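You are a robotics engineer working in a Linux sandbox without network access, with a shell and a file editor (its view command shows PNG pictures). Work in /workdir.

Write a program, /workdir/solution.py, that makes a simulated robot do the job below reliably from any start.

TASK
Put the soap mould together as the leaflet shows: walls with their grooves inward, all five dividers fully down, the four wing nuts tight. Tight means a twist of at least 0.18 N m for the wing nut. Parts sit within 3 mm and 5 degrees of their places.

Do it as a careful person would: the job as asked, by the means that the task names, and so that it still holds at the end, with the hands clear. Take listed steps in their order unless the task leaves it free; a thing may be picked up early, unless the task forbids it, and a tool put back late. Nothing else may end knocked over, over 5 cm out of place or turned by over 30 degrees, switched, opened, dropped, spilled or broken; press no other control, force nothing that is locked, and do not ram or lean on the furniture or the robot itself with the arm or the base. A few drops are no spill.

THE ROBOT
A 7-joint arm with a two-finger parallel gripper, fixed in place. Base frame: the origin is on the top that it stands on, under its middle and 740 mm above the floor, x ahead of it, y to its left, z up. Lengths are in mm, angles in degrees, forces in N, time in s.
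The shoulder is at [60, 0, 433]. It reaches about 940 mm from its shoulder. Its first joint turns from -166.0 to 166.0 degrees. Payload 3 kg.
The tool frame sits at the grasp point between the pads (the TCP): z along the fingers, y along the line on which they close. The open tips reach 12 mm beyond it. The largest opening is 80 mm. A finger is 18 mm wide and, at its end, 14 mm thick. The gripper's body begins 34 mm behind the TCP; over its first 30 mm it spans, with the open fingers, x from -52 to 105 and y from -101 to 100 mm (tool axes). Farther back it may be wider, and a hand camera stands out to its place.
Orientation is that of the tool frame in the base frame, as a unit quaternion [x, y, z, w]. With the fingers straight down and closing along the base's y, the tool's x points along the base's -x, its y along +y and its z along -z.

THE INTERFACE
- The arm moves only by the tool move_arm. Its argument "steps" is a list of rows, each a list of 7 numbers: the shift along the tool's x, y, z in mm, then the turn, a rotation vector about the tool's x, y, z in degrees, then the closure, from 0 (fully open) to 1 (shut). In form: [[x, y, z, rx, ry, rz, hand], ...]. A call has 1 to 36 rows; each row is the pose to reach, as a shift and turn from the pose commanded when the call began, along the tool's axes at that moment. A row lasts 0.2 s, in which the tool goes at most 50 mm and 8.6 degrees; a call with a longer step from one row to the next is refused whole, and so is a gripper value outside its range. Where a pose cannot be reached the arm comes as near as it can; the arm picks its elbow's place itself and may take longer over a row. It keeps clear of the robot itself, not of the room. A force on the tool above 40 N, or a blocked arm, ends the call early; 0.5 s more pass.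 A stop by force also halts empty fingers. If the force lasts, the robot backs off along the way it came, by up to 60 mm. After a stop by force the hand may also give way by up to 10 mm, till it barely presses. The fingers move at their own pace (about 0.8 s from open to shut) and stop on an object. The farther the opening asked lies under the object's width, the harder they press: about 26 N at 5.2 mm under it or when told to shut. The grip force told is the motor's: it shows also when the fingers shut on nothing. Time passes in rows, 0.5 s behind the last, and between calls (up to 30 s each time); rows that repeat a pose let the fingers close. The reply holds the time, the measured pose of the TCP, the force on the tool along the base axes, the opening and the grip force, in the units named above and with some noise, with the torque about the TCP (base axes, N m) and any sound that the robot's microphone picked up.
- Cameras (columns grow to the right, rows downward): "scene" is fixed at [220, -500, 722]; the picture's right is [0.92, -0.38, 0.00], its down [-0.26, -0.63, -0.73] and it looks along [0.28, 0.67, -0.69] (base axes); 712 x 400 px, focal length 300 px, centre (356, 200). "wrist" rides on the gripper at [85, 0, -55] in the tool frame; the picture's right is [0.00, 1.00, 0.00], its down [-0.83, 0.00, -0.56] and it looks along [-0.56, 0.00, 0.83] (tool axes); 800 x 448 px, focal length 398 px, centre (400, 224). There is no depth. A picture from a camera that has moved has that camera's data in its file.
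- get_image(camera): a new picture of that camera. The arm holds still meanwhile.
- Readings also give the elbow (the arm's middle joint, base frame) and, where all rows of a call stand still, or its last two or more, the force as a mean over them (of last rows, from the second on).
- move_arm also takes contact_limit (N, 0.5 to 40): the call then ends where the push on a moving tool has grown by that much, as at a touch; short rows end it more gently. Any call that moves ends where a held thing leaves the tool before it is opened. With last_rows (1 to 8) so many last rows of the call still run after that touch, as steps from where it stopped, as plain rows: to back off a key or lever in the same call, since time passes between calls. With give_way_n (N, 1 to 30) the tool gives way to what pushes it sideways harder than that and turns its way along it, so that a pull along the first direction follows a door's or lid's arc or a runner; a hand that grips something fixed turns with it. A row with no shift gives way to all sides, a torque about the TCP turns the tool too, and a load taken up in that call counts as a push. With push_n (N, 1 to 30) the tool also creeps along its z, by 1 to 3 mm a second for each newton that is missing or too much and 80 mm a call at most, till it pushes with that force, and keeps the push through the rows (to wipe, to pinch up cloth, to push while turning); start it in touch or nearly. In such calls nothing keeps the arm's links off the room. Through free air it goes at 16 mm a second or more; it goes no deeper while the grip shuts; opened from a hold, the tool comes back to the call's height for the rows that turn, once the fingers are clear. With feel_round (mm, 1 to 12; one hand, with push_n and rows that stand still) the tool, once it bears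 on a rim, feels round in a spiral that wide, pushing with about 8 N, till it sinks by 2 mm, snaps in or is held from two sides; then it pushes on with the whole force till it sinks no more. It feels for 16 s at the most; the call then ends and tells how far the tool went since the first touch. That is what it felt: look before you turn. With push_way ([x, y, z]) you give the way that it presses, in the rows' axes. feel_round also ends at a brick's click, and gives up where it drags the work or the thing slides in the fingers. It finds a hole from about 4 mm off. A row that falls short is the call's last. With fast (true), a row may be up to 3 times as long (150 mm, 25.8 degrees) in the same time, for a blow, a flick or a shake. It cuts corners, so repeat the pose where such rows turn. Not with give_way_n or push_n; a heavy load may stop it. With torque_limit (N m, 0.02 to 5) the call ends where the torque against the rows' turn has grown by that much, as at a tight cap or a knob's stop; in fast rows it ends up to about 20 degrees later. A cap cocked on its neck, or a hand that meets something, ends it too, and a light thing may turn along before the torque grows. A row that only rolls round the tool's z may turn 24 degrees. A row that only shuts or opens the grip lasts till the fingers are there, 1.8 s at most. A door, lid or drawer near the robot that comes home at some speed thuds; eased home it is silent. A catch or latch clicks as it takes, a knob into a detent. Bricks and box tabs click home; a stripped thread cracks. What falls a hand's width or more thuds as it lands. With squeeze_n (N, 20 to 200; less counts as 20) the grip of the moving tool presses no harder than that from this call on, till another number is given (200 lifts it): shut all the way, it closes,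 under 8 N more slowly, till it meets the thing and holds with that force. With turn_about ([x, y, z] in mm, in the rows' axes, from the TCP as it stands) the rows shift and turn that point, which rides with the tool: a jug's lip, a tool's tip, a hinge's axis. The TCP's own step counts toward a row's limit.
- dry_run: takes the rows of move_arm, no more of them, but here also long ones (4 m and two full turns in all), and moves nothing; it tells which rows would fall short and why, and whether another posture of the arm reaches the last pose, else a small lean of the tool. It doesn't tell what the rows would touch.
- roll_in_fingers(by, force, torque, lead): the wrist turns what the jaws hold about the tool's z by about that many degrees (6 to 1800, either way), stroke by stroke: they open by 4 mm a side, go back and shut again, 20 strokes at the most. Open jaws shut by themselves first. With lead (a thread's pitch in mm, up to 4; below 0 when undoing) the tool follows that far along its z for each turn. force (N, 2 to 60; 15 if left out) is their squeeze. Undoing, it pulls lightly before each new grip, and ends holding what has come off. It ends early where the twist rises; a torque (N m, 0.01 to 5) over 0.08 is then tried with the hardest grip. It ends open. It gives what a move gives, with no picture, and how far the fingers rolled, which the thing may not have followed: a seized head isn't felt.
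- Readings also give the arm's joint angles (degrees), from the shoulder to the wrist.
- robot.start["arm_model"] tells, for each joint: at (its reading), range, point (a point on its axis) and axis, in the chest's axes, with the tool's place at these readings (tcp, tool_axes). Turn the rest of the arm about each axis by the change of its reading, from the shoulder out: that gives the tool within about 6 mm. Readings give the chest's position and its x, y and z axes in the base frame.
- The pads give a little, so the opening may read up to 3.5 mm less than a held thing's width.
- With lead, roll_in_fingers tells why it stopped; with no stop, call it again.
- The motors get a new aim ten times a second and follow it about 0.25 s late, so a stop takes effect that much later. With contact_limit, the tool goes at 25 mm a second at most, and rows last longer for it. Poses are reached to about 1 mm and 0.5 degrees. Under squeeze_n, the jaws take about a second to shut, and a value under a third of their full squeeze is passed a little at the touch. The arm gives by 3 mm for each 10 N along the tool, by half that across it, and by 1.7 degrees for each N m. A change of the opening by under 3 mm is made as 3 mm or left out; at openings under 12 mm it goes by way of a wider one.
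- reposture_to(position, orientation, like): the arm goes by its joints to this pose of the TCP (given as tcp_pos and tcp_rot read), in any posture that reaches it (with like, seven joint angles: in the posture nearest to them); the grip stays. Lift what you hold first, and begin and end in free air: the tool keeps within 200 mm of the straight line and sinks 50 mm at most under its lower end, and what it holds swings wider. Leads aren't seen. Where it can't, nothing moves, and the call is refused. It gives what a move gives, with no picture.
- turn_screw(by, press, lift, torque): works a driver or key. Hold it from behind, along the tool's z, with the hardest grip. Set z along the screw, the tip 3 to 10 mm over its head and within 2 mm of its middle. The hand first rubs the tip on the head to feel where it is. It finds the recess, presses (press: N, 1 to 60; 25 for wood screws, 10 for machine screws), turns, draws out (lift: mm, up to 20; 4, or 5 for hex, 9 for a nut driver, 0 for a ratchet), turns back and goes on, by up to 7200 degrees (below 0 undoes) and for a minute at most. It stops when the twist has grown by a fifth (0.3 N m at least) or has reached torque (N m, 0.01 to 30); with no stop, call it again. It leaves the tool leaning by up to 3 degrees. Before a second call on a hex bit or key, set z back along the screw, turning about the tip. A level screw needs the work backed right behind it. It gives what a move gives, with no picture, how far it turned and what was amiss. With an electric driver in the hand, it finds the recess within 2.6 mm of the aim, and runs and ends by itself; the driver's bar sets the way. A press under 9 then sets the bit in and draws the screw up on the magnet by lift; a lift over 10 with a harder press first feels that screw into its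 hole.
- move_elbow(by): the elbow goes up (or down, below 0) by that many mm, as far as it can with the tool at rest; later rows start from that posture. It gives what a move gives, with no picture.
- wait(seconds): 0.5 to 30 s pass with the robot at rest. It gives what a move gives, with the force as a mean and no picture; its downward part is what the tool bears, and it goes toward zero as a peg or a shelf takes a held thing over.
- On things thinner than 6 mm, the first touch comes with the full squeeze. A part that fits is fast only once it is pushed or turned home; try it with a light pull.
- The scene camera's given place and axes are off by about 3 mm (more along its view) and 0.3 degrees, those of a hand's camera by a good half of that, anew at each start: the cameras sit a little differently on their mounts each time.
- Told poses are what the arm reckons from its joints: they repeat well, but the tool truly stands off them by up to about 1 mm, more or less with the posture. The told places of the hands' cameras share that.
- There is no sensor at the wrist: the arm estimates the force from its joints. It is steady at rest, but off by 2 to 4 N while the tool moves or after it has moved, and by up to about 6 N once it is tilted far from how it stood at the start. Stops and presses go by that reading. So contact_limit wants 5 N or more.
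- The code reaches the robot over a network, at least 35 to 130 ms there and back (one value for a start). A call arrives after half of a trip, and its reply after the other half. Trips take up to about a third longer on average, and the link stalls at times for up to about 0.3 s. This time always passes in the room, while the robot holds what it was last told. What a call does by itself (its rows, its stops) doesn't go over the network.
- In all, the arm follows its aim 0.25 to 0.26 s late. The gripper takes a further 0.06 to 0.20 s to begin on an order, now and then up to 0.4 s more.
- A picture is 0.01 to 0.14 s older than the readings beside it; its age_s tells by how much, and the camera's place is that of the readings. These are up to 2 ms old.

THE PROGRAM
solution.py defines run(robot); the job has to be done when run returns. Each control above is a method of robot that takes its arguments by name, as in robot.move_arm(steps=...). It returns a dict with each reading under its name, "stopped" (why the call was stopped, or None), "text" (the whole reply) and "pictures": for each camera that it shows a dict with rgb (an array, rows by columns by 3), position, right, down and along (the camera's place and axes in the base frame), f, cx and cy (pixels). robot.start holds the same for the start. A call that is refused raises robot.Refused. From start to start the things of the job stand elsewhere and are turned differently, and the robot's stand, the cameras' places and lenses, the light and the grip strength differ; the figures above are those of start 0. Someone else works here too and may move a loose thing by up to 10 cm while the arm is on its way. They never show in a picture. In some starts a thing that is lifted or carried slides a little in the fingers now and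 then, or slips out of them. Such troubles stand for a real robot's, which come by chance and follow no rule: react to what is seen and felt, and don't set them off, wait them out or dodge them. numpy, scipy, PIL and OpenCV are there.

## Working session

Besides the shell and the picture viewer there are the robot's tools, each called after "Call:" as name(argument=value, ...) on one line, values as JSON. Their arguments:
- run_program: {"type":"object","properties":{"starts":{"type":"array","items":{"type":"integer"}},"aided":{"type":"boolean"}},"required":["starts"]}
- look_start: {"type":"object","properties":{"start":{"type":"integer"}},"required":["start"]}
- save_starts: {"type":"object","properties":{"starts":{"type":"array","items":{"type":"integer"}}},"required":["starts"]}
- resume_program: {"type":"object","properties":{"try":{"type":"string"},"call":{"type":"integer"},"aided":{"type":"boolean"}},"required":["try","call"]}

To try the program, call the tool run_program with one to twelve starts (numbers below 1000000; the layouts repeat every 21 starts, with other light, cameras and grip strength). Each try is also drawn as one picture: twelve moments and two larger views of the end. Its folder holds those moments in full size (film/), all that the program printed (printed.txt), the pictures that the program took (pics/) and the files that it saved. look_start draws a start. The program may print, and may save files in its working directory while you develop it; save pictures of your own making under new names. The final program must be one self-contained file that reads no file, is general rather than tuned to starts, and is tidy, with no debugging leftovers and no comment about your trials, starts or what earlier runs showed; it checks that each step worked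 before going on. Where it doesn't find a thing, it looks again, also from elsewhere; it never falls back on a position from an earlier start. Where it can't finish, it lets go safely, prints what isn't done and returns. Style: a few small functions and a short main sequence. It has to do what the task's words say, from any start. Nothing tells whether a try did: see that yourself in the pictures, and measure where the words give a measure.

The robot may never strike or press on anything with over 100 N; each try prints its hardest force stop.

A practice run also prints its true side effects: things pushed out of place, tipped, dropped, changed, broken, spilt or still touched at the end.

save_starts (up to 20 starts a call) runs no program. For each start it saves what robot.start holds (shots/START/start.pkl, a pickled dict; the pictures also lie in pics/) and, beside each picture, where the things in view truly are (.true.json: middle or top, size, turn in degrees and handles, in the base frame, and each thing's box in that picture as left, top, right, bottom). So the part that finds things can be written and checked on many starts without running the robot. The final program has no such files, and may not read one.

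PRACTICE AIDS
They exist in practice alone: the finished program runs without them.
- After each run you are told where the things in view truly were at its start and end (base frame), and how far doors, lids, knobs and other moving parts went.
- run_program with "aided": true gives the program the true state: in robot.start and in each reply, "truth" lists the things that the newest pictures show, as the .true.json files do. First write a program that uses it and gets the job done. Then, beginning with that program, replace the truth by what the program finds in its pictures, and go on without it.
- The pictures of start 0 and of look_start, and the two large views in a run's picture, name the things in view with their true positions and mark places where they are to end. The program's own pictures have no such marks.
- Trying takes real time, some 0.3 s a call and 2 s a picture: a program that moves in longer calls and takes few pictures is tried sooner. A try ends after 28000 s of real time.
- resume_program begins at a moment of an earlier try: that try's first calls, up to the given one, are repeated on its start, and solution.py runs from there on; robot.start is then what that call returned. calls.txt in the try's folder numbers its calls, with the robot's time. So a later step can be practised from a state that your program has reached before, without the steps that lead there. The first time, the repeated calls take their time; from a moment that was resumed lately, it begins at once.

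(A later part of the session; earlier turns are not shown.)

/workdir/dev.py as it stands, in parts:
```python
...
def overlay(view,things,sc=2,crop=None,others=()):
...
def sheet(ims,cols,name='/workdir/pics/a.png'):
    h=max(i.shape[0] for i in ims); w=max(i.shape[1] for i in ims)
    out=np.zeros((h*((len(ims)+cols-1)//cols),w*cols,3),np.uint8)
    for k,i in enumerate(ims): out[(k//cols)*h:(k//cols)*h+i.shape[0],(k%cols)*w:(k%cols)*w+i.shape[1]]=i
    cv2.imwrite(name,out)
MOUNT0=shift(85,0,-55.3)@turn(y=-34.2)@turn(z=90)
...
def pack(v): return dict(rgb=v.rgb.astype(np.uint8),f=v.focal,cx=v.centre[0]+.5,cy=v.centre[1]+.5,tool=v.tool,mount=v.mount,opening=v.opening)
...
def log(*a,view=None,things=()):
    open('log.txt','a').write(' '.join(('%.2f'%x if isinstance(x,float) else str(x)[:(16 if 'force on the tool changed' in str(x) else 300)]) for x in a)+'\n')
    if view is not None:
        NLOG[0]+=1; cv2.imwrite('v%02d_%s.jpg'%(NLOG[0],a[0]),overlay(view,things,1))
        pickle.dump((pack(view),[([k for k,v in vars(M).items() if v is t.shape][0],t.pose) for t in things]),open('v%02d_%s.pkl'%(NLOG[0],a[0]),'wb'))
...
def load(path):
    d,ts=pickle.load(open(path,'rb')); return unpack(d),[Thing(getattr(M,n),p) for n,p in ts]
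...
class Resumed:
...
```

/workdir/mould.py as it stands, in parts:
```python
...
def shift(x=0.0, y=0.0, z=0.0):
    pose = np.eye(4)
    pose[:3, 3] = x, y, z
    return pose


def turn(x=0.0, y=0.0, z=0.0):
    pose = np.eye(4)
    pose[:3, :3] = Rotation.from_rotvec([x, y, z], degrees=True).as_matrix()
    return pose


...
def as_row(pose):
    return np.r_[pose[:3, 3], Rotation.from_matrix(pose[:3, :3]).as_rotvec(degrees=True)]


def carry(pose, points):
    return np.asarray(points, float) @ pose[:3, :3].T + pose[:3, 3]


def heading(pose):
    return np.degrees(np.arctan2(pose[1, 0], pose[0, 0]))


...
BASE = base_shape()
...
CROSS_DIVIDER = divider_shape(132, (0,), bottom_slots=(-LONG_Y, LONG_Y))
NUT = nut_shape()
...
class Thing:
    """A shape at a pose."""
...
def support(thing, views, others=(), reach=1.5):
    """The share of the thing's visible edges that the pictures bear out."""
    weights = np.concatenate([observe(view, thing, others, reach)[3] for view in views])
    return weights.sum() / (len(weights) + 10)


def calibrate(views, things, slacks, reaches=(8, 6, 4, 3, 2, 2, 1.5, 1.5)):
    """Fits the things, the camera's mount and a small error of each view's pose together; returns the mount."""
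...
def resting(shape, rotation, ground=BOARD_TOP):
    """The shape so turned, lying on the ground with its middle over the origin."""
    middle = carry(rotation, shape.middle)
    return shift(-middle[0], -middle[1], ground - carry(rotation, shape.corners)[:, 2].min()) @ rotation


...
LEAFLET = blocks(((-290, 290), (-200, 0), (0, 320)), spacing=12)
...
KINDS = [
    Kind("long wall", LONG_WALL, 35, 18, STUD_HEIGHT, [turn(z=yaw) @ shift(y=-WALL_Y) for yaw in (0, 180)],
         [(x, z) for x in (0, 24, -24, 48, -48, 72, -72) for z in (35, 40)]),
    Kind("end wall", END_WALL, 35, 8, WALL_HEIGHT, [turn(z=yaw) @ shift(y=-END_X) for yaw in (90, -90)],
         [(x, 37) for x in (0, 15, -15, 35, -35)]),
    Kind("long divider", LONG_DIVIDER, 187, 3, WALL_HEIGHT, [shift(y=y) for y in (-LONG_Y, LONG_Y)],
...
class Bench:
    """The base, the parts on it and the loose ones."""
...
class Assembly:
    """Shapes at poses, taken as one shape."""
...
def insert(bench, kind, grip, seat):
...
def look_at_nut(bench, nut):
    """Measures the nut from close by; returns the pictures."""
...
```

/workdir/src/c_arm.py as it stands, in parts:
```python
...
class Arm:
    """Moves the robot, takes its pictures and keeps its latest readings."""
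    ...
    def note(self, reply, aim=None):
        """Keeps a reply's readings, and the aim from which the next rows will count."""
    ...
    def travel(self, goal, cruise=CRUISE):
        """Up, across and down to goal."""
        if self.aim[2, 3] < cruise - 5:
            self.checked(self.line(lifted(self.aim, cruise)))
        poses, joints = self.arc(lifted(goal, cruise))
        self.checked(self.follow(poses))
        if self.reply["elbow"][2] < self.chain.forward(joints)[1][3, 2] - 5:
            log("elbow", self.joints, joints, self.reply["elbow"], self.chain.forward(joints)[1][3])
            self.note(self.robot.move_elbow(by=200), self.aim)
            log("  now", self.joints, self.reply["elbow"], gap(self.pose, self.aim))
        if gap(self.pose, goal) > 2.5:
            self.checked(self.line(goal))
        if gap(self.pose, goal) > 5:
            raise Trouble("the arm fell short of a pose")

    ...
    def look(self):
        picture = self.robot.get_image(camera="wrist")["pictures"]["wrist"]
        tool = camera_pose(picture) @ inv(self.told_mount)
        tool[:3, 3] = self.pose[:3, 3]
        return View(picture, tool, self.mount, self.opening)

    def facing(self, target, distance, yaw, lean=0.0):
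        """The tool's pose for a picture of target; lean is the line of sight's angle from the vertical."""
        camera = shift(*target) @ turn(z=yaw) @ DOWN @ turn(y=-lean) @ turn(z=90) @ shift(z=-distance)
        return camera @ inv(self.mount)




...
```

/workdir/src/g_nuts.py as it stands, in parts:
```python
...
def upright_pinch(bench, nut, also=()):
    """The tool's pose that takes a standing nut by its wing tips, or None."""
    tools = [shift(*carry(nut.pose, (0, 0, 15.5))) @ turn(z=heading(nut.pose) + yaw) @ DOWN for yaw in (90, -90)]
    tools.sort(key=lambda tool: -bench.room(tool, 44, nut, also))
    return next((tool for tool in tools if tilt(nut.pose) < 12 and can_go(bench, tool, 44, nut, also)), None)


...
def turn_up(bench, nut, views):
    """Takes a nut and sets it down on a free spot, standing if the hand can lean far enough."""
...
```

```bash
cd /workdir; cat src/e_bench.py src/f_parts.py src/g_nuts.py
```

```text
# ---------------------------------------------------------------- what stands where

def block(xs, ys, zs):
    """The edges and the solid of a box."""
    rim = [(xs[0], ys[0]), (xs[1], ys[0]), (xs[1], ys[1]), (xs[0], ys[1])]
    return prism(layer(rim, 2, zs[0]), layer(rim, 2, zs[1])), box(xs, ys, zs)


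def blocks(*boxes, spacing=8.0):
    lines, solids = zip(*[block(*sides) for sides in boxes])
    return Shape(sum(lines, []), solids, spacing=spacing)


HAND = blocks(((-22, 22), (-101, 101), (-110, -34)), ((-52, -22), (-18, 18), (-80, -37)),
              ((72, 95), (-21, 21), (-82, -48)), ((22, 106), (-21, 21), (-90, -62)),
              ((-45, 45), (-45, 45), (-250, -100)), ((-30, 30), (-90, 0), (-150, -110)))
JAWS = {side: blocks(((-9, 9), (0, side * 14), (-12, 12)), ((-10, 10), (side * 8, side * 20), (-24, -12)),
                     ((-11, 11), (side * 8, side * 26), (-34, -24)), spacing=3) for side in (-1, 1)}
PLINTH = Thing(blocks(((-150, 152), (-140, 220), (0, 102)), ((-100, 135), (-95, 95), (100, 400)), spacing=12), np.eye(4))
LEAFLET = blocks(((-290, 290), (-200, 0), (0, 320)), spacing=12)


class Kind:
    """A sort of part: its seats on the base, the spots (x, z) to grip it by, and the height where it enters."""

    def __init__(self, name, shape, hue, thickness, entry, seats, spots, symmetric=False):
        self.name, self.shape, self.hue, self.thickness, self.entry = name, shape, hue, thickness, entry
        self.seats, self.spots, self.symmetric = seats, spots, symmetric


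KINDS = [
    Kind("long wall", LONG_WALL, 35, 18, STUD_HEIGHT, [turn(z=yaw) @ shift(y=-WALL_Y) for yaw in (0, 180)],
         [(x, z) for x in (0, 24, -24, 48, -48, 72, -72) for z in (35, 40)]),
    Kind("end wall", END_WALL, 35, 8, WALL_HEIGHT, [turn(z=yaw) @ shift(y=-END_X) for yaw in (90, -90)],
         [(x, 37) for x in (0, 15, -15, 35, -35)]),
    Kind("long divider", LONG_DIVIDER, 187, 3, WALL_HEIGHT, [shift(y=y) for y in (-LONG_Y, LONG_Y)],
         [(0, 37), (24, 50), (-24, 50), (68, 37), (-68, 37)], symmetric=True),
    Kind("cross divider", CROSS_DIVIDER, 358, 3, WALL_HEIGHT, [shift(x) @ turn(z=90) for x in (0, CROSS_X, -CROSS_X)],
         [(0, 50), (43, 37), (-43, 37)], symmetric=True),
]


def distance(first, second):
    """About how far two things are apart."""
    relative = inv(second.pose) @ first.pose
    return min(second.shape.depth(carry(relative, np.vstack([first.shape.points, first.shape.corners]))).min(),
               first.shape.depth(carry(inv(relative), np.vstack([second.shape.points, second.shape.corners]))).min())


def near(first, second, margin):
    """Do the things' bounding boxes come within margin of each other?"""
    a, b = carry(first.pose, first.shape.corners), carry(second.pose, second.shape.corners)
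    return (a.min(0) < b.max(0) + margin).all() and (b.min(0) < a.max(0) + margin).all()


class Bench:
    """The base, the parts on it and the loose ones."""

    def __init__(self, arm):
        self.arm, self.base, self.board, self.seated, self.loose, self.leaflet = arm, None, None, [], [], []

    @property
    def mould(self):
        return [self.base] + [Thing(shape, self.base.pose @ pose) for shape, pose in self.seated]

    @property
    def things(self):
        return self.mould + self.loose

    def room(self, tool, opening, but=None, also=(), margin=15):
        """How far the hand stays from everything; its fingers may touch the thing given as but."""
        fingers = [Thing(JAWS[side], tool @ shift(y=side * opening / 2)) for side in (-1, 1)]
        hand, gaps = Thing(HAND, tool), [margin]
        gaps.append(carry(tool, HAND.corners)[:, 2].min() - BOARD_TOP)
        for piece, thing in itertools.product([hand] + fingers, [*self.things, *self.leaflet, *also, PLINTH]):
            if (piece is hand or thing is not but) and near(piece, thing, margin):
                gaps.append(distance(piece, thing))
        return min(gaps)

    def look_round(self, target, distance, count, but=None):
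        """Pictures of target from different sides."""
        arm, views, others = self.arm, [], [thing for thing in self.things if thing is not but]
        poses = [arm.facing(target, distance, yaw, lean) for yaw in range(0, 360, 30) for lean in (5, 20, 35)]
        while poses and len(views) < count:
            def merit(pose):
                eye = (pose @ arm.mount)[:3, 3]
                apart = min([0.7 * distance] + [norm(eye - view.camera[:3, 3]) for view in views])
                return 300 * apart / distance - gap(arm.aim, pose) / 10 + eye[2] / distance * 100
            pose = poses.pop(int(np.argmax([merit(pose) for pose in poses])))
            line = np.linspace(target + (0, 0, 3), (pose @ arm.mount)[:3, 3], 60)
            hidden = any(thing.shape.depth(carry(inv(thing.pose), line)).min() < 2 for thing in others)
            if (distance > 300 or not hidden) and self.room(pose, 80) > 12 and reachable(arm, [lifted(pose, CRUISE), pose]):
                arm.travel(pose)
                views.append(arm.look())
        return views

    def refit_mould(self, views, held=(), slack=(2, 2, 0.5, 0.05, 0.05, 1)):
        """Fits the base with all that is seated on it; returns its support."""
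        whole = Thing(Assembly([(BASE, np.eye(4))] + self.seated), self.base.pose)
        score = fit(whole, views, slack, self.loose + list(held))
        self.base.pose = whole.pose
        return score


class Assembly:
    """Shapes at poses, taken as one shape."""

    def __init__(self, members):
        self.members = members
        self.corners = np.vstack([carry(pose, shape.corners) for shape, pose in members])

    def outline(self, eye):
        outlines = [(shape.outline(carry(inv(pose), eye)), pose) for shape, pose in self.members]
        return (np.vstack([carry(pose, points) for (points, _), pose in outlines]),
                np.vstack([tangents @ pose[:3, :3].T for (_, tangents), pose in outlines]))

    def hides(self, points, eye, skin=0.15):
        hidden = np.zeros(len(points), bool)
        for shape, pose in self.members:
            hidden[~hidden] = shape.hides(carry(inv(pose), points[~hidden]), carry(inv(pose), eye), skin)
        return hidden


# ---------------------------------------------------------------- walls and dividers

class Grasp:
    """A way to take a part: the tool's pose on it, and how far closing the jaws tips the part over."""

    def __init__(self, kind, spot, flip, pitch, tip):
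        self.grip = shift(spot[0], 0, spot[1]) @ turn(z=flip) @ DOWN @ turn(y=pitch)
        edge = shift(y=-np.sign(tip) * kind.thickness / 2)
        self.tipped = edge @ turn(x=tip) @ inv(edge)
        self.opening = kind.thickness + 16 + 1.2 * abs(tip)
        self.cost = abs(spot[0]) / 20 + abs(pitch) / 8 + abs(tip) / 5 + kind.spots.index(spot) / 50
        self.slant = 0

    def way(self, part):
        """The tool's poses from above the part down to it."""
        tool = part.pose @ self.tipped @ self.grip
        return [shift(*self.slant * part.pose[:2, 0], 110) @ tool, shift(z=18) @ tool, tool]


def plan_grasp(bench, kind, part, seats):
    """The simplest grasp, and a seat for it, that the arm reaches with room to spare."""
    tips = np.arange(-28, 29, 4) if kind.shape is LONG_WALL else (0,)
    grasps = [Grasp(kind, *how) for how in itertools.product(kind.spots, (0, 180), range(-30, 31, 6), tips)]
    seats = seats + [seat @ turn(z=180) for seat in seats if kind.symmetric]
    best = (np.inf, None, None)
    for grasp in sorted(grasps, key=lambda grasp: grasp.cost):
        if grasp.cost >= best[0]:
            break
        tool = grasp.way(part)[-1]
        if not bench.arm.chain.may_reach(tool):
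            continue
        room = bench.room(tool, grasp.opening, part)
        cost = grasp.cost + max(8 - room, 0) / 2
        if room < 1.5 or cost >= best[0]:
            continue
        outward = np.sign(part.pose[:2, 0] @ (tool[:2, 3] - SHOULDER))
        for grasp.slant in outward * np.array([0, 30, 55, 75]):
            if reachable(bench.arm, grasp.way(part)):
                places = [(seat, bench.base.pose @ seat @ grasp.grip) for seat in seats]
                best = next(((cost, grasp, seat) for seat, place in places if bench.room(place, kind.thickness + 12) > 3
                             and reachable(bench.arm, [shift(z=80) @ place, place])), best)
                break
    if best[1] is None:
        raise Trouble(f"no way to grip the {kind.name}")
    return best[1:]


def take(bench, kind, part, seats):
    """Grips the part and lifts it; returns the tool's pose on it and the seat it is meant for."""
    arm = bench.arm
    grasp, seat = plan_grasp(bench, kind, part, seats)
    arm.travel(grasp.way(part)[0])
    arm.jaws(grasp.opening)
    view = arm.look()
    old = part.pose
    score = fit(part, [view], (4, 4, 0.5, 0.3, 0.3, 2), bench.things)
    log("pregrasp", kind.name, score, as_row(inv(old) @ part.pose), view=view, things=[part])
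    way = grasp.way(part)
    arm.checked(arm.line(way[0]))
    arm.checked(arm.line(way[1], contact_limit=10))
    arm.checked(arm.line(way[2], contact_limit=10))
    arm.jaws(0)
    log("closed", arm.opening, arm.force, as_row(inv(way[2]) @ arm.pose))
    grip = inv(part.pose @ grasp.tipped) @ arm.pose
    bench.loose.remove(part)
    if not grasp.tipped[1, 2]:
        held, view = Thing(part.shape, arm.pose @ inv(grasp.grip)), arm.look()
        score = fit(held, [view], (3, 0.5, 3, 0.3, 3, 0.5), reaches=(12, 8, 5, 3, 2, 2))
        log("standing", score, as_row(inv(part.pose) @ held.pose), view=view, things=[held])
    arm.checked(arm.follow(straight(arm.aim, way[1], 6) + straight(way[1], way[0], 30)))
    log("lifted", arm.opening, arm.force)
    return grasp.grip, seat


def insert(bench, kind, grip, seat):
    arm = bench.arm
    arm.travel(bench.base.pose @ shift(z=78) @ seat @ grip)
    arm.checked(arm.line(bench.base.pose @ shift(z=kind.entry + 8) @ seat @ grip))
    view = arm.look()
    held = Thing(kind.shape, view.tool @ inv(grip))
    score = fit(held, [view], (3, 0.5, 3, 0.3, 3, 0.5), reaches=(12, 8, 5, 3, 2, 2))
    log("held", score, as_row(grip @ inv(view.tool) @ held.pose))
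    grip, old = inv(held.pose) @ view.tool, bench.base.pose
    score = bench.refit_mould([view], [held])
    log("mould", score, as_row(inv(old) @ bench.base.pose), view=view, things=bench.mould + [held])
    goal = bench.base.pose @ seat @ grip
    tries = arm.settle(shift(z=kind.entry + 4) @ goal, kind.shape.corners[:, 0].max())
    log("settled", tries, as_row(inv(goal) @ arm.pose), arm.force)
    for level in (kind.entry - 6, 20, 3, -2):
        stopped = arm.line(shift(z=level) @ goal, contact_limit=10)
        log("down", stopped, as_row(inv(goal) @ arm.pose), arm.force)
        if stopped:
            break
    arm.jaws(kind.thickness + 12)
    bench.seated.append((kind.shape, seat))
    arm.checked(arm.line(shift(z=80) @ goal))


# ---------------------------------------------------------------- wing nuts

WING_TIPS = np.array([0.0, 0.0, 11.5])
WING_SPAN = 32.0


def tip_depth(tool):
    """How far the fingertips reach under the TCP."""
    return 12 * abs(tool[2, 2]) + 9 * abs(tool[2, 0])


def over_nut(point, ground, rotation):
    """The tool's pose, so turned, with its fingertips just off the ground and point well on its pads."""
    tool = shift(point[0], point[1], ground + 0.8 + tip_depth(rotation)) @ rotation
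    level = unit(rotation[:3, 0] * (1, 1, 0))
    tools = [shift(*level * offset) @ tool for offset in np.arange(-12, 12.1, 0.5)]
    inside = np.array([carry(inv(tool), point) for tool in tools])
    return tools[np.argmax(np.minimum(9 - abs(inside[:, 0]), 12 - inside[:, 2]) - 0.1 * abs(inside[:, 0]))]


def touch_down(arm, goal, gap=0.7):
    """Lowers the tool onto what lies near goal's height, and lifts it off by gap."""
    arm.checked(arm.line(shift(z=12) @ goal, contact_limit=8))
    arm.line(shift(z=-4) @ goal, step=3, contact_limit=5)
    height = arm.pose[2, 3] - goal[2, 3] + gap
    for attempt in range(5):
        arm.checked(arm.follow([shift(z=height + 2 + attempt / 3) @ goal, shift(z=height) @ goal]))
        if abs(arm.pose[2, 3] - goal[2, 3] - height) < 0.4:
            break
    log("touch", height, as_row(inv(goal) @ arm.pose))


def can_go(bench, tool, opening, but=None, also=()):
    return bench.room(tool, opening, but, also) > 1.5 and reachable(bench.arm, [shift(z=115) @ tool, tool])


def look_at_nut(bench, nut):
    """Measures the nut from close by; returns the pictures."""
    others = [thing for thing in bench.things if thing is not nut]
    views = bench.look_round(nut.middle, 220, 3, nut)
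    spots = specks(views, nut.middle, 40, nut.middle[2], others, 1)
    found, score = fit_nut(spots[0][0], views, others) if spots else (None, 0)
    log("nut", score, found and (found.middle - nut.middle, tilt(found.pose), found.pose[2, 0]), view=views[-1], things=[found or nut])
    if score < 0.4:
        raise Trouble("a wing nut is not where it was")
    nut.pose = found.pose
    return views


def upright_pinch(bench, nut, also=()):
    """The tool's pose that takes a standing nut by its wing tips, or None."""
    tools = [shift(*carry(nut.pose, (0, 0, 15.5))) @ turn(z=heading(nut.pose) + yaw) @ DOWN for yaw in (90, -90)]
    tools.sort(key=lambda tool: -bench.room(tool, 44, nut, also))
    return next((tool for tool in tools if tilt(nut.pose) < 12 and can_go(bench, tool, 44, nut, also)), None)


def lying_pinches(nut):
    """Tool poses on a nut, the best first: by the wing tips and leaning over them, else in any way."""
    ground = BOARD_TOP if nut.middle[2] > 9 else 0.0
    if abs(nut.pose[2, 0]) < 0.14 and tilt(nut.pose) > 12:
        ways = [turn(z=heading(nut.pose) + yaw) @ DOWN @ turn(y=lean) for yaw in (90, -90) for lean in range(-34, 48, 3)]
        for way in sorted(ways, key=lambda way: max(least_tilt(inv(nut.pose) @ way), 12) + tilt(way @ DOWN) / 20):
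            yield over_nut(carry(nut.pose, WING_TIPS), ground, way), True
    for lean, yaw in itertools.product((0, 15, -15), (0, 180, 25, 205, -25, 155, 50, 230, -50, 130, 90, -90)):
        yield over_nut(carry(nut.pose, (0, 0, 6)), ground, turn(z=heading(nut.pose) + yaw) @ DOWN @ turn(y=lean)), False


def least_tilt(grip):
    """How near to upright a nut so held can come on the board, before the hand touches it."""
    return tilt(grip @ DOWN) - (47 if grip[2, 0] < 0 else 37)


def plan_set_down(bench, nut, grip, by_tips):
    """The nut's pose on a free spot: near enough to upright to stand up, else with its wings outward."""
    spots = [carry(bench.board, (x, y, 0)) for y in (185, 155) for x in sorted(range(-210, 211, 30), key=abs)]
    spots = [spot for spot in spots if all(norm((spot - other.middle)[:2]) > 65 for other in bench.loose if other.shape is NUT)]
    outward, side = heading(bench.board) + 90, np.sign(nut.pose[2, 1])
    finished = [Thing(kind.shape, bench.base.pose @ seat) for kind in KINDS for seat in kind.seats]
    tilts = [angle for angle in range(0, 37, 4) if by_tips and angle > least_tilt(grip) - 4]
    for angle, yaw, spot in itertools.product(tilts, (90, -90, 60, 120, -60, -120, 30, 150, -30, -150, 0, 180), spots):
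        place = shift(*spot[:2]) @ turn(z=outward + yaw)
        pose = place @ resting(NUT, turn(x=side * angle), BOARD_TOP + 1.5)
        tool = pose @ grip
        if tool[2, 3] - tip_depth(tool) > BOARD_TOP + 1 and can_go(bench, tool, 46):
            if upright_pinch(bench, Thing(NUT, place @ shift(z=BOARD_TOP)), finished) is not None:
                return pose
    rotation = turn(z=-np.degrees(np.arctan2(nut.pose[1, 2], nut.pose[0, 2]))) @ shift(*-nut.pose[:3, 3]) @ nut.pose
    rotations = [turn(y=-angle) @ rotation for angle in (tilt(nut.pose) - 99, 20, 0) if by_tips or not angle]
    for rotation, yaw, spot in itertools.product(rotations, (0, 30, -30, 60, -60, 90, -90, 120, -120, 180), spots):
        pose = shift(*spot[:2]) @ turn(z=outward + yaw) @ resting(NUT, rotation, BOARD_TOP + 1.5)
        pose = shift(z=max(BOARD_TOP + 1.5 + tip_depth(pose @ grip) - (pose @ grip)[2, 3], 0)) @ pose
        if can_go(bench, pose @ grip, 46):
            return pose
    raise Trouble("no free spot for a wing nut")


def pinch(bench, nut, tool, views, on_ground):
    """Takes the nut up with the tool at that pose; returns the tool's pose on the nut."""
    arm, before = bench.arm, nut.pose
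    arm.jaws(44)
    arm.travel(shift(z=115) @ tool)
    arm.checked(arm.line(shift(z=45) @ tool))
    view = arm.look()
    score = fit(nut, [view], (1.5, 1.5, 1.5, 1, 1, 1), bench.things)
    log("again", score, as_row(inv(before) @ nut.pose), view=view, things=[nut])
    if score < 0.35:
        raise Trouble("a wing nut is not where it was")
    tool = shift(*(nut.middle - carry(before, NUT.middle))[:2]) @ tool
    if on_ground:
        touch_down(arm, tool)
    else:
        arm.checked(arm.line(tool, contact_limit=8))
    arm.jaws(0)
    grip = inv(nut.pose) @ arm.pose
    arm.checked(arm.follow(straight(arm.aim, shift(z=15) @ tool, 5) + straight(shift(z=15) @ tool, shift(z=115) @ tool)))
    log("pinched", arm.opening)
    if arm.opening < 2:
        raise Trouble("the fingers missed a wing nut")
    bench.loose.remove(nut)
    return grip


def held_nut(arm, grip):
    """The tool's pose on the nut in the fingers, from a new picture; also its support and the picture."""
    view = arm.look()
    guesses = [Thing(NUT, view.tool @ inv(grip) @ shift(*WING_TIPS) @ turn(x=angle) @ shift(*-WING_TIPS))
               for angle in (0, 15, -15, 35, -35)]
    scores = [fit(guess, [view], (2, 3, 3, 15, 5, 5), reaches=(10, 8, 6, 4, 3, 2, 2)) for guess in guesses]
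    held = guesses[int(np.argmax(scores + np.array([0.03, 0, 0, 0, 0])))]
    log("held nut", np.array(scores), as_row(grip @ inv(view.tool) @ held.pose), view=view, things=[held])
    return inv(held.pose) @ view.tool, max(scores), view


def turn_up(bench, nut, views):
    """Takes a nut and sets it down on a free spot, standing if the hand can lean far enough."""
    arm = bench.arm
    tool, by_tips = next((way for way in lying_pinches(nut) if can_go(bench, way[0], 44, nut)), (None, False))
    if tool is None:
        raise Trouble("no way to grip a wing nut")
    log("pick", by_tips, tilt(tool @ DOWN), least_tilt(inv(nut.pose) @ tool))
    grip = pinch(bench, nut, tool, views, True)
    seen, score, _ = held_nut(arm, grip)
    by_tips = by_tips and arm.opening > WING_SPAN - 3
    nut.pose = plan_set_down(bench, nut, grip, by_tips)
    tool = nut.pose @ grip
    log("set down", tilt(nut.pose), tilt(tool @ DOWN), carry(inv(bench.board), nut.middle))
    arm.travel(shift(z=115) @ tool)
    arm.checked(arm.line(shift(z=12) @ tool, contact_limit=8))
    arm.line(tool, step=3, contact_limit=5)
    arm.jaws(46)
    bench.loose.append(nut)
    arm.checked(arm.line(shift(z=115) @ tool))
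```

```bash
cd /workdir; ls runs/024_start11 runs/024_start11/pics; cat runs/024_start11/log.txt; cat runs/024_start11/calls.txt | tail -30; cat t22.py; cat t18.py
```

```text
runs/024_start11:
calls.txt
film
film.png
log.txt
nuts.pkl
pics
printed.txt
solution.py
v01_nut.jpg
v01_nut.pkl
v02_nut.jpg
v02_nut.pkl
v03_nut.jpg
v03_nut.pkl
v04_nut.jpg
v04_nut.pkl

runs/024_start11/pics:
197_wrist.json
197_wrist.png
199_wrist.json
199_wrist.png
203_wrist.json
203_wrist.png
208_wrist.json
208_wrist.png
210_wrist.json
210_wrist.png
214_wrist.json
214_wrist.png
217_wrist.json
217_wrist.png
219_wrist.json
219_wrist.png
224_wrist.json
224_wrist.png
226_wrist.json
226_wrist.png
228_wrist.json
228_wrist.png
233_wrist.json
233_wrist.png
235_wrist.json
235_wrist.png
elbow [   0.4   41.8   42.7  121.9  -49.5   36.7 -162. ] [  45.74   30.35   -0.    125.4    -0.34   25.09 -194.14] [316.2, 57.9, 627.9] [220.88 165.33 664.24]
  now [  39.6   30.4    5.6  125.4   -6.6   25.4 -190.1] [233.0, 153.2, 663.9] 0.57
elbow [ 97.6  36.4 -42.4 131.6  50.5  30.1  44.4] [ 49.1   25.54  -0.   135.48  -2.55  18.91  81.31] [84.1, 242.0, 651.0] [197.7  159.22 682.79]
  now [ 74.6  28.  -21.6 134.3  25.4  21.5  61.2] [146.0, 200.0, 676.0] 0.53
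nut 0.36 (array([ 1.87, -2.44, -5.42]), np.float64(99.63169925920333), np.float64(0.250597207005198))
TROUBLE a wing nut is not where it was
elbow [  23.4   38.2   17.4  112.7  -19.8   32.9 -155.8] [  41.13   36.42   -0.    113.42    0.44   30.98 -169.44] [286.1, 124.9, 633.0] [251.06 167.07 638.55]
  now [  36.2   36.6    4.7  113.3   -5.2   31.2 -165.4] [261.0, 155.9, 637.9] 0.65
nut 0.38 (array([-0.3 ,  3.37, -6.28]), np.float64(92.83012500029061), np.float64(0.45953425099408934))
TROUBLE a wing nut is not where it was
elbow [ 73.8  48.6 -40.  107.6  46.2  40.9   6.5] [ 34.99  38.08   0.   110.65  -1.04  30.64  35.69] [189.2, 253.0, 595.0] [272.62 149.01 631.1 ]
  now [ 42.2  38.4  -7.1 110.5   7.2  31.   30. ] [259.9, 167.0, 629.9] 0.49
nut 0.38 (array([ 0.74, -0.33, -1.93]), np.float64(115.7394459093997), np.float64(-0.08860235689032436))
TROUBLE a wing nut is not where it was
elbow [  18.7   31.8   33.3  132.5  -39.4   26.5 -125.7] [  57.04   25.61    0.    134.98    1.26   20.14 -154.33] [259.0, 115.0, 665.0] [174.55 177.02 682.51]
  now [  48.8   25.8    7.   134.8   -7.3   20.6 -148.1] [191.9, 166.0, 681.9] 0.33
nut 0.34 (array([ 0.02,  1.2 , -3.4 ]), np.float64(124.71114785052374), np.float64(0.1328120180910368))
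TROUBLE a wing nut is not where it was
170 258.6 s move_elbow
171 258.7 s get_image
172 263.4 s move_arm
173 268.1 s move_arm
174 269.5 s move_elbow
175 269.6 s get_image
176 274.7 s move_arm
177 274.8 s get_image
178 279.5 s move_arm
179 281.0 s move_arm
180 281.1 s get_image
181 284.8 s move_arm
182 286.0 s move_elbow
183 286.1 s get_image
184 291.4 s move_arm
185 291.6 s get_image
186 296.3 s move_arm
187 299.3 s move_arm
188 300.9 s move_elbow
189 301.0 s get_image
190 304.6 s move_arm
191 304.7 s get_image
192 310.5 s move_arm
193 310.7 s get_image
194 315.4 s move_arm
195 316.4 s move_arm
196 317.9 s move_elbow
197 318.1 s get_image
198 320.8 s move_arm
199 320.9 s get_image
from dev import *
tot=[]
for s in map(int,sys.argv[1:]):
    V,S,B,T=survey(s); b=Thing(BASE,B.copy()); calibrate(V,[b],[(5,5,.3,.05,.05,2)])
    O=true_things(T)+[b]; out=[]
    for x in T:
        if x['name']=='wing nut':
            p=np.array(x['centre'],float); t0=time.time(); n,sup=fit_nut(p*(1,1,0)+(1,-1,13),V[1:],O)
            bad=norm(n.middle-p)>2.2 or abs(tilt(n.pose)-x['tilt'])>8
            out.append('%s%.2f d%s t%d/%d r%d'%('**' if bad else '',sup,(n.middle-p).round().astype(int),tilt(n.pose),x['tilt'],np.degrees(np.arcsin(n.pose[2,0]))))
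    print(s,'%.1fs'%(time.time()-t0),' | '.join(out))
from dev import *
V=[unpack(d) for d in pickle.load(open('runs/019_start11/views.pkl','rb'))]
for v in V: v.mount=v.mount@twist([.8,-.3,1.2,.06,-.12,.27])
B=shift(500.5,195.5,28)
RIM=Shape([layer([(-131,-91),(131,-91),(131,91),(-131,91)],2,0)],[box((-131,131),(-91,91),(-18,0))])
STUD=Shape([ring(0,0,61,2.8,8)],[np.vstack([ring(0,0,z,2.9,8) for z in (0,61)])],[(0,0,(0,3.0),(61,3.0))],spacing=1.5)
ts=[Thing(k.shape,B@s) for k in KINDS for s in k.seats][:7]+[Thing(RIM,B@shift(z=-2))]+[Thing(STUD,B@shift(x,y,-1)) for x,y in STUDS]
m=calibrate(V,ts,[(1,1,2,.3,.3,.3)]*7+[(1,1,2,.1,.1,.3)]+[(1,1,2,.1,.1,0)]*4,reaches=(5,4,3,2,2,1.5,1.5,1.5))
print(as_row(inv(shift(85,0,-55.3)@turn(y=-34.2)@turn(z=90))@m))
for t in ts: print(as_row(inv(B)@t.pose),round(support(t,V,ts),2))
pickle.dump(([pack(v) for v in V],[t.pose for t in ts]),open('m19.pkl','wb'))
ims=[]
for v in V[-2:]+V[1:2]+V[3:4]: ims.append(overlay(v,ts,2)[100:800,300:1250])
sheet(ims,2)
```

```bash
cd /workdir; cat runs/024_start11/pics/199_wrist.json; cat > t24.py <<'E'
from dev import *
ims=[]
for f in sorted(glob.glob('runs/024_start11/v*.pkl')):
    v,ts=load(f); ims.append(overlay(v,ts,4,400)); print(as_row(inv(MOUNT0)@v.mount))
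sheet(ims,4)
E
python t24.py
```

```text
{"position": [421.1, 339.9, 232.8], "right": [-1.0, -0.0033, -0.006], "down": [-0.0038, 0.9964, 0.0844], "along": [0.0057, 0.0844, -0.9964], "f": 397.8, "cx": 400.0, "cy": 224.0, "age_s": 0.121}[-0.89 -0.5  -0.19  0.04 -0.06  0.2 ]
[-0.89 -0.5  -0.19  0.04 -0.06  0.2 ]
[-0.89 -0.5  -0.19  0.04 -0.06  0.2 ]
[-0.89 -0.5  -0.19  0.04 -0.06  0.2 ]
```

View /workdir/pics/a.png

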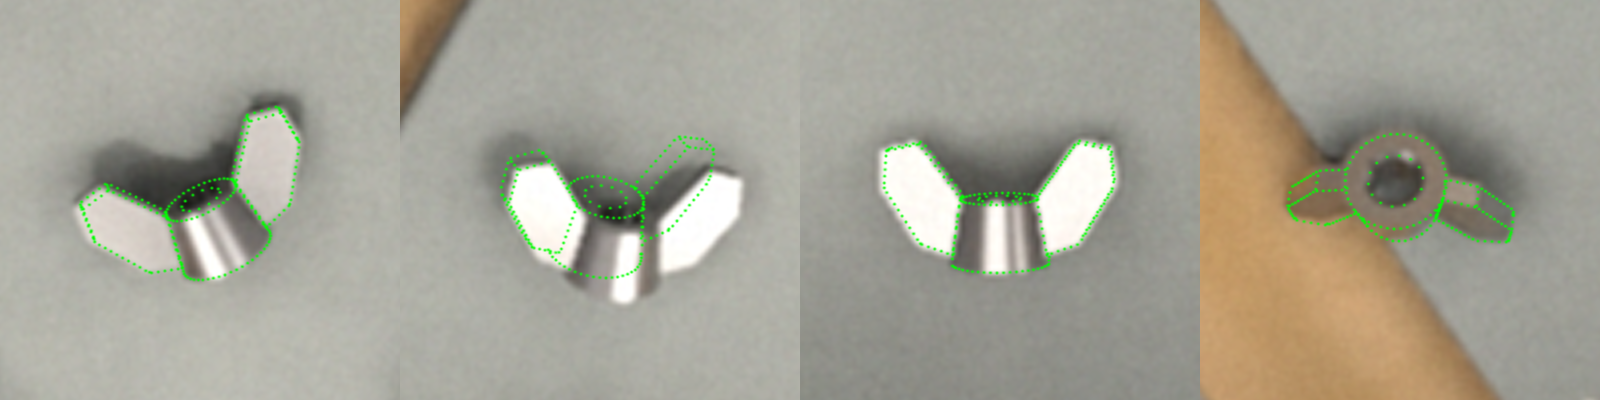

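```bash
cd /workdir; cat > solution.py <<'E'
import sys; sys.path.insert(0,'/workdir')
from dev import *
def run(robot):
    a=Arm(Resumed(robot,11)); b=Bench(a); b.base=Thing(BASE,shift(500.3,195.3,28)); b.board=b.base.pose@shift(z=-20); b.seated=[(k.shape,s) for k in KINDS for s in k.seats][:7]
    b.leaflet=[Thing(LEAFLET,b.board@shift(0,-148,-8)@turn(x=29.5))]
    b.loose=[Thing(NUT,shift(*p)@resting(NUT,turn(x=99))) for p in ((422,359,0),(479,378,0),(608,354,0),(298,402,0))]+[Thing(CROSS_DIVIDER,shift(245,y,8)) for y in (256,301)]
    B=b.base.pose; views=[]
    for x,y,yw,lean in ((100,60,0,20),(60,60,180,15),(20,60,90,0),(-60,60,-60,10)):
        a.travel(a.facing(carry(B,(x,y,0)),290,heading(B)+yw,lean)); views.append(a.look())
    whole=Thing(Assembly([(BASE,np.eye(4))]+b.seated),B)
    a.mount=calibrate(views,[whole],[(5,5,.3,.05,.05,2)]); b.base.pose=whole.pose
    log('told',as_row(inv(MOUNT0)@a.told_mount),'mount',as_row(inv(MOUNT0)@a.mount),as_row(whole.pose),support(whole,views))
    pickle.dump((a.told_mount,a.mount,b.base.pose),open('cal.pkl','wb'))
    for i,nut in enumerate(b.loose[:4]):
        try:
            views=look_at_nut(b,nut)
            pickle.dump([pack(v) for v in views],open('nutviews%d.pkl'%i,'wb'))
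        except Trouble as e: log('TROUBLE',e)
    pickle.dump([n.pose for n in b.loose if n.shape is NUT],open('nuts.pkl','wb'))
E
sed -i 's/^            log("elbow".*$//; s/^            log("  now".*$//' src/c_arm.py; python - <<'E'
import re
p='/workdir/src/c_arm.py'; s=open(p).read()
s=s.replace('''[3, 2] - 5:

            self.note(self.robot.move_elbow(by=200), self.aim)

''','''[3, 2] - 5:
            self.note(self.robot.move_elbow(by=200), self.aim)
''')
open(p,'w').write(s)
E
grep -n -A3 "elbow" src/c_arm.py | head -20
```

```text
64:        """Joint angles for a pose with the elbow up, or None."""
65-        if near is None:
66-            yaw = np.degrees(np.arctan2(-goal[1, 0] - goal[0, 1], goal[1, 1] - goal[0, 0]))
67-            middle = (self.low[6] + self.high[6]) / 2
--
141:        if self.reply["elbow"][2] < self.chain.forward(joints)[1][3, 2] - 5:
142:            self.note(self.robot.move_elbow(by=200), self.aim)
143-        if gap(self.pose, goal) > 2.5:
144-            self.checked(self.line(goal))
145-        if gap(self.pose, goal) > 5:
```

Call:
resume_program(try="017_start11", call=164)

```text
start 11: the program ran to its end; ended at 347 s after 45 calls; force stops 0; side effects: none; picture: runs/025_start11/film.png
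truly, at the start (base frame, mm): long wall middle [825.0, 225.0, 31.0], turned -90.0 degrees; end wall middle [245.0, 163.0, 31.0], turned -180.0 degrees; long wall middle [770.0, 225.0, 31.0], turned -90.0 degrees; end wall middle [245.0, 115.0, 31.0], turned -180.0 degrees; long divider middle [718.0, 225.0, 39.0], turned -90.0 degrees; long divider middle [673.0, 225.0, 39.0], turned -90.0 degrees; cross divider middle [245.0, 211.0, 39.0], turned 180.0 degrees; cross divider middle [245.0, 256.0, 39.0], turned -180.0 degrees; cross divider middle [245.0, 301.0, 39.0], turned -180.0 degrees; wing nut middle [422.0, 358.0, 14.0], turned -96.0 degrees; wing nut middle [479.0, 379.0, 14.0], turned 109.0 degrees; wing nut middle [608.0, 354.0, 13.0], turned 1.0 degrees; wing nut middle [298.0, 402.0, 13.0], turned -123.0 degrees; soap mould board middle [500.0, 250.0, 10.0], turned -180.0 degrees; mould base middle [500.0, 195.0, 48.0], turned 180.0 degrees; leaflet middle [542.0, -54.0, 133.0], turned -174.0 degrees
truly, at the end (base frame, mm): long wall middle [501.0, 268.0, 51.0], turned -180.0 degrees; long wall middle [501.0, 124.0, 51.0], turned 0.0 degrees; end wall middle [402.0, 196.0, 51.0], turned -90.0 degrees; long divider middle [501.0, 218.0, 59.0], turned 0.0 degrees; long divider middle [501.0, 175.0, 59.0], turned 0.0 degrees; cross divider middle [245.0, 256.0, 39.0], turned 180.0 degrees; cross divider middle [245.0, 301.0, 39.0], turned 180.0 degrees; wing nut middle [422.0, 359.0, 14.0], turned -96.0 degrees; wing nut middle [479.0, 378.0, 14.0], turned 109.0 degrees; wing nut middle [298.0, 402.0, 13.0], turned -123.0 degrees; soap mould board middle [500.0, 250.0, 10.0], turned 180.0 degrees; mould base middle [500.0, 195.0, 48.0], turned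 -180.0 degrees
```

```bash
cd /workdir; cat runs/025_start11/log.txt; sed -i 's/024_start11/025_start11/' t24.py; python t24.py >/dev/null
```

```text
told [-1.62 -0.12 -0.19  0.02  0.07 -0.01] mount [ 1.17  1.17  1.34  0.05 -0.16  0.43] [500.63 195.94  28.06  -0.14   0.17  -0.22] 0.55
nut 0.49 (array([ 0.53, -0.3 , -0.14]), np.float64(100.23192548296252), np.float64(0.16330790532310308))
nut 0.52 (array([ 0.45, -0.05,  0.32]), np.float64(98.91180152486756), np.float64(0.16767246861951804))
nut 0.41 (array([-0.07,  0.06, -0.03]), np.float64(117.39585615918406), np.float64(0.009412323294604188))
nut 0.45 (array([ 0.19,  0.32, -0.79]), np.float64(126.75880218834034), np.float64(0.1326621820743663))
```

View /workdir/pics/a.png

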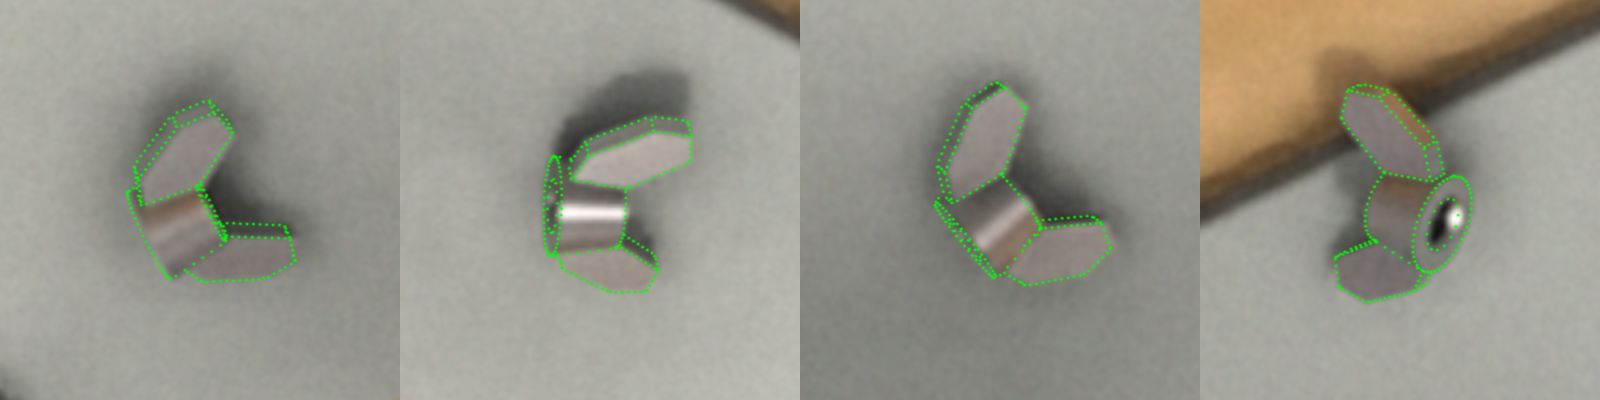

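```bash
cd /workdir; cp runs/025_start11/cal.pkl cal11.pkl; sed -i 's/abs(nut.pose\[2, 0\]) < 0.14/abs(nut.pose[2, 0]) < 0.24/; s/    if score < 0.4:/    if score < 0.33:/' src/g_nuts.py; cat > solution.py <<'E'
import sys; sys.path.insert(0,'/workdir')
from dev import *
def run(robot):
    a=Arm(Resumed(robot,11)); b=Bench(a); a.told_mount,a.mount,B=pickle.load(open('/workdir/cal11.pkl','rb'))
    b.base=Thing(BASE,B); b.board=b.base.pose@shift(z=-20); b.seated=[(k.shape,s) for k in KINDS for s in k.seats][:7]
    b.leaflet=[Thing(LEAFLET,b.board@shift(0,-148,-8)@turn(x=29.5))]
    b.loose=[Thing(NUT,shift(*p)@resting(NUT,turn(x=99))) for p in ((422,359,0),(479,378,0),(608,354,0),(298,402,0))]+[Thing(CROSS_DIVIDER,shift(245,y,8)) for y in (256,301)]
    for nut in b.loose[:4]:
        for k in range(3):
            try:
                views=look_at_nut(b,nut)
                if upright_pinch(b,nut) is not None: break
                turn_up(b,nut,views)
            except Trouble as e: log('TROUBLE',e); break
    pickle.dump([n.pose for n in b.loose if n.shape is NUT],open('nuts.pkl','wb'))
E
```

```text
(no output)
```

Call:
resume_program(try="017_start11", call=164)

```text
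start 11: the program ran to its end; ended at 709 s after 220 calls; force stops 0; side effects: none; picture: runs/026_start11/film.png
truly, at the start (base frame, mm): long wall middle [825.0, 225.0, 31.0], turned -90.0 degrees; end wall middle [245.0, 163.0, 31.0], turned -180.0 degrees; long wall middle [770.0, 225.0, 31.0], turned -90.0 degrees; end wall middle [245.0, 115.0, 31.0], turned -180.0 degrees; long divider middle [718.0, 225.0, 39.0], turned -90.0 degrees; long divider middle [673.0, 225.0, 39.0], turned -90.0 degrees; cross divider middle [245.0, 211.0, 39.0], turned 180.0 degrees; cross divider middle [245.0, 256.0, 39.0], turned -180.0 degrees; cross divider middle [245.0, 301.0, 39.0], turned -180.0 degrees; wing nut middle [422.0, 358.0, 14.0], turned -96.0 degrees; wing nut middle [479.0, 379.0, 14.0], turned 109.0 degrees; wing nut middle [608.0, 354.0, 13.0], turned 1.0 degrees; wing nut middle [298.0, 402.0, 13.0], turned -123.0 degrees; soap mould board middle [500.0, 250.0, 10.0], turned -180.0 degrees; mould base middle [500.0, 195.0, 48.0], turned 180.0 degrees; leaflet middle [542.0, -54.0, 133.0], turned -174.0 degrees
truly, at the end (base frame, mm): long wall middle [501.0, 268.0, 51.0], turned -180.0 degrees; end wall middle [600.0, 196.0, 51.0], turned 90.0 degrees; end wall middle [402.0, 196.0, 51.0], turned -90.0 degrees; long divider middle [502.0, 218.0, 59.0], turned 0.0 degrees; cross divider middle [501.0, 196.0, 59.0], turned 90.0 degrees; cross divider middle [245.0, 256.0, 39.0], turned 180.0 degrees; cross divider middle [245.0, 301.0, 39.0], turned 180.0 degrees; wing nut middle [681.0, 377.0, 17.0], turned 176.0 degrees; wing nut middle [502.0, 385.0, 17.0], turned -2.0 degrees; wing nut middle [412.0, 386.0, 17.0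], turned 2.0 degrees; wing nut middle [321.0, 386.0, 17.0], turned 0.0 degrees; soap mould board middle [500.0, 250.0, 10.0], turned 180.0 degrees; mould base middle [500.0, 195.0, 48.0], turned -180.0 degrees
```

```bash
cd /workdir; cat runs/026_start11/log.txt | sed 's/np.float64//g'
```

```text
nut 0.44 (array([ 0.83, -0.28,  0.18]), (96.70591026031111), (0.16974876692769947))
pick False 0.00 59.71
again 0.61 [ 0.09  0.35 -0.08  1.43 -0.42  1.03]
touch 0.20 [-0.25  0.16 -0.4  -0.23 -0.12 -0.02]
pinched 12.90
held nut [0.22 0.16 0.21 0.16 0.19] [-1.28  1.41  0.88 -8.51 -0.22  1.46]
set down 98.19 0.26 [179.98 184.98   7.93]
nut 0.47 (array([ 0.  , -1.66, -1.29]), (99.8200169636022), (0.15894067753426205))
pick True 41.00 11.84
again 0.63 [ 0.07 -0.39  0.27 -0.35  0.16  0.26]
touch 0.04 [-0.1   0.8  -0.27  0.08 -0.11 -0.01]
pinched 30.00
held nut [0.69 0.69 0.47 0.24 0.38] [0.95 0.11 0.03 0.07 1.06 0.6 ]
set down 24.00 34.95 [179.96 184.97  13.  ]
nut 0.55 (array([-0.39, -2.94, -3.24]), (0.40615008835989813), (-0.005942618787502676))
nut 0.50 (array([-0.2 , -0.11, -0.18]), (97.77565646535419), (0.18223770184453683))
pick True 41.00 9.79
again 0.55 [ 0.21  0.47  0.61  1.12 -0.03 -0.7 ]
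touch -0.16 [-0.08  0.22  0.41  0.08  0.07  0.02]
pinched 30.00
held nut [0.73 0.73 0.48 0.24 0.39] [ 0.56  0.17 -0.18  0.75  1.01  0.74]
set down 24.00 34.25 [ -0.04 184.97  12.48]
nut 0.47 (array([ 0.47,  3.36, -3.37]), (0.6200465641778554), (0.005478184202133888))
nut 0.49 (array([-0.25, -0.11, -0.42]), (115.62152919906593), (0.002581454533833266))
pick True 20.00 48.62
again 0.46 [ 0.77  1.   -0.85  0.92  0.67 -0.24]
touch 0.05 [ 0.21 -0.62  0.35  0.11 -0.05 -0.1 ]
pinched 30.40
held nut [0.59 0.23 0.31 0.09 0.2 ] [-0.05  0.19 -0.52 -0.42  0.14  0.16]
set down 99.00 2.16 [-90.02 184.98   7.17]
nut 0.50 (array([ 1.68,  0.78, -0.95]), (98.72668888360586), (0.16902595398005407))
pick True 41.00 10.74
again 0.59 [ 0.5  -0.35  0.21  0.45 -0.34  0.2 ]
touch 0.14 [-0.07  0.04 -0.51  0.19 -0.03  0.08]
pinched 30.00
held nut [0.7  0.68 0.41 0.24 0.37] [ 0.68  0.01 -0.6   0.19  0.56  0.25]
set down 24.00 34.72 [-90.04 184.97  12.21]
nut 0.46 (array([-0.03,  3.98, -3.5 ]), (0.8572639305574471), (-0.0036146227670446067))
nut 0.46 (array([-0.41,  0.06, -0.27]), (125.51182817622788), (0.11997813998588655))
pick True 47.00 31.64
again 0.48 [-0.12  0.26 -0.09  0.57  0.3   0.03]
touch 0.03 [-0.23  0.28 -0.15  0.08 -0.06  0.1 ]
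pinched 30.00
held nut [0.63 0.64 0.39 0.18 0.28] [ 1.09  0.68 -0.04 -0.72  0.31  1.13]
set down 99.00 20.48 [ 89.98 184.98   7.63]
nut 0.48 (array([-0.17,  0.62, -1.31]), (98.78311599527254), (0.18308900533020767))
pick True 41.00 10.80
again 0.62 [ 0.33  0.07  0.14  0.29 -0.04 -0.17]
touch -0.06 [ 0.34  0.24  0.51  0.21 -0.   -0.02]
pinched 30.00
held nut [0.7  0.7  0.4  0.26 0.4 ] [ 0.5  -0.13  0.03  0.67  0.28 -0.76]
set down 24.00 34.19 [-180.03  184.97   11.95]
nut 0.51 (array([-0.32,  3.76, -3.44]), (0.41200115031069023), (0.0009768883419593278))
```

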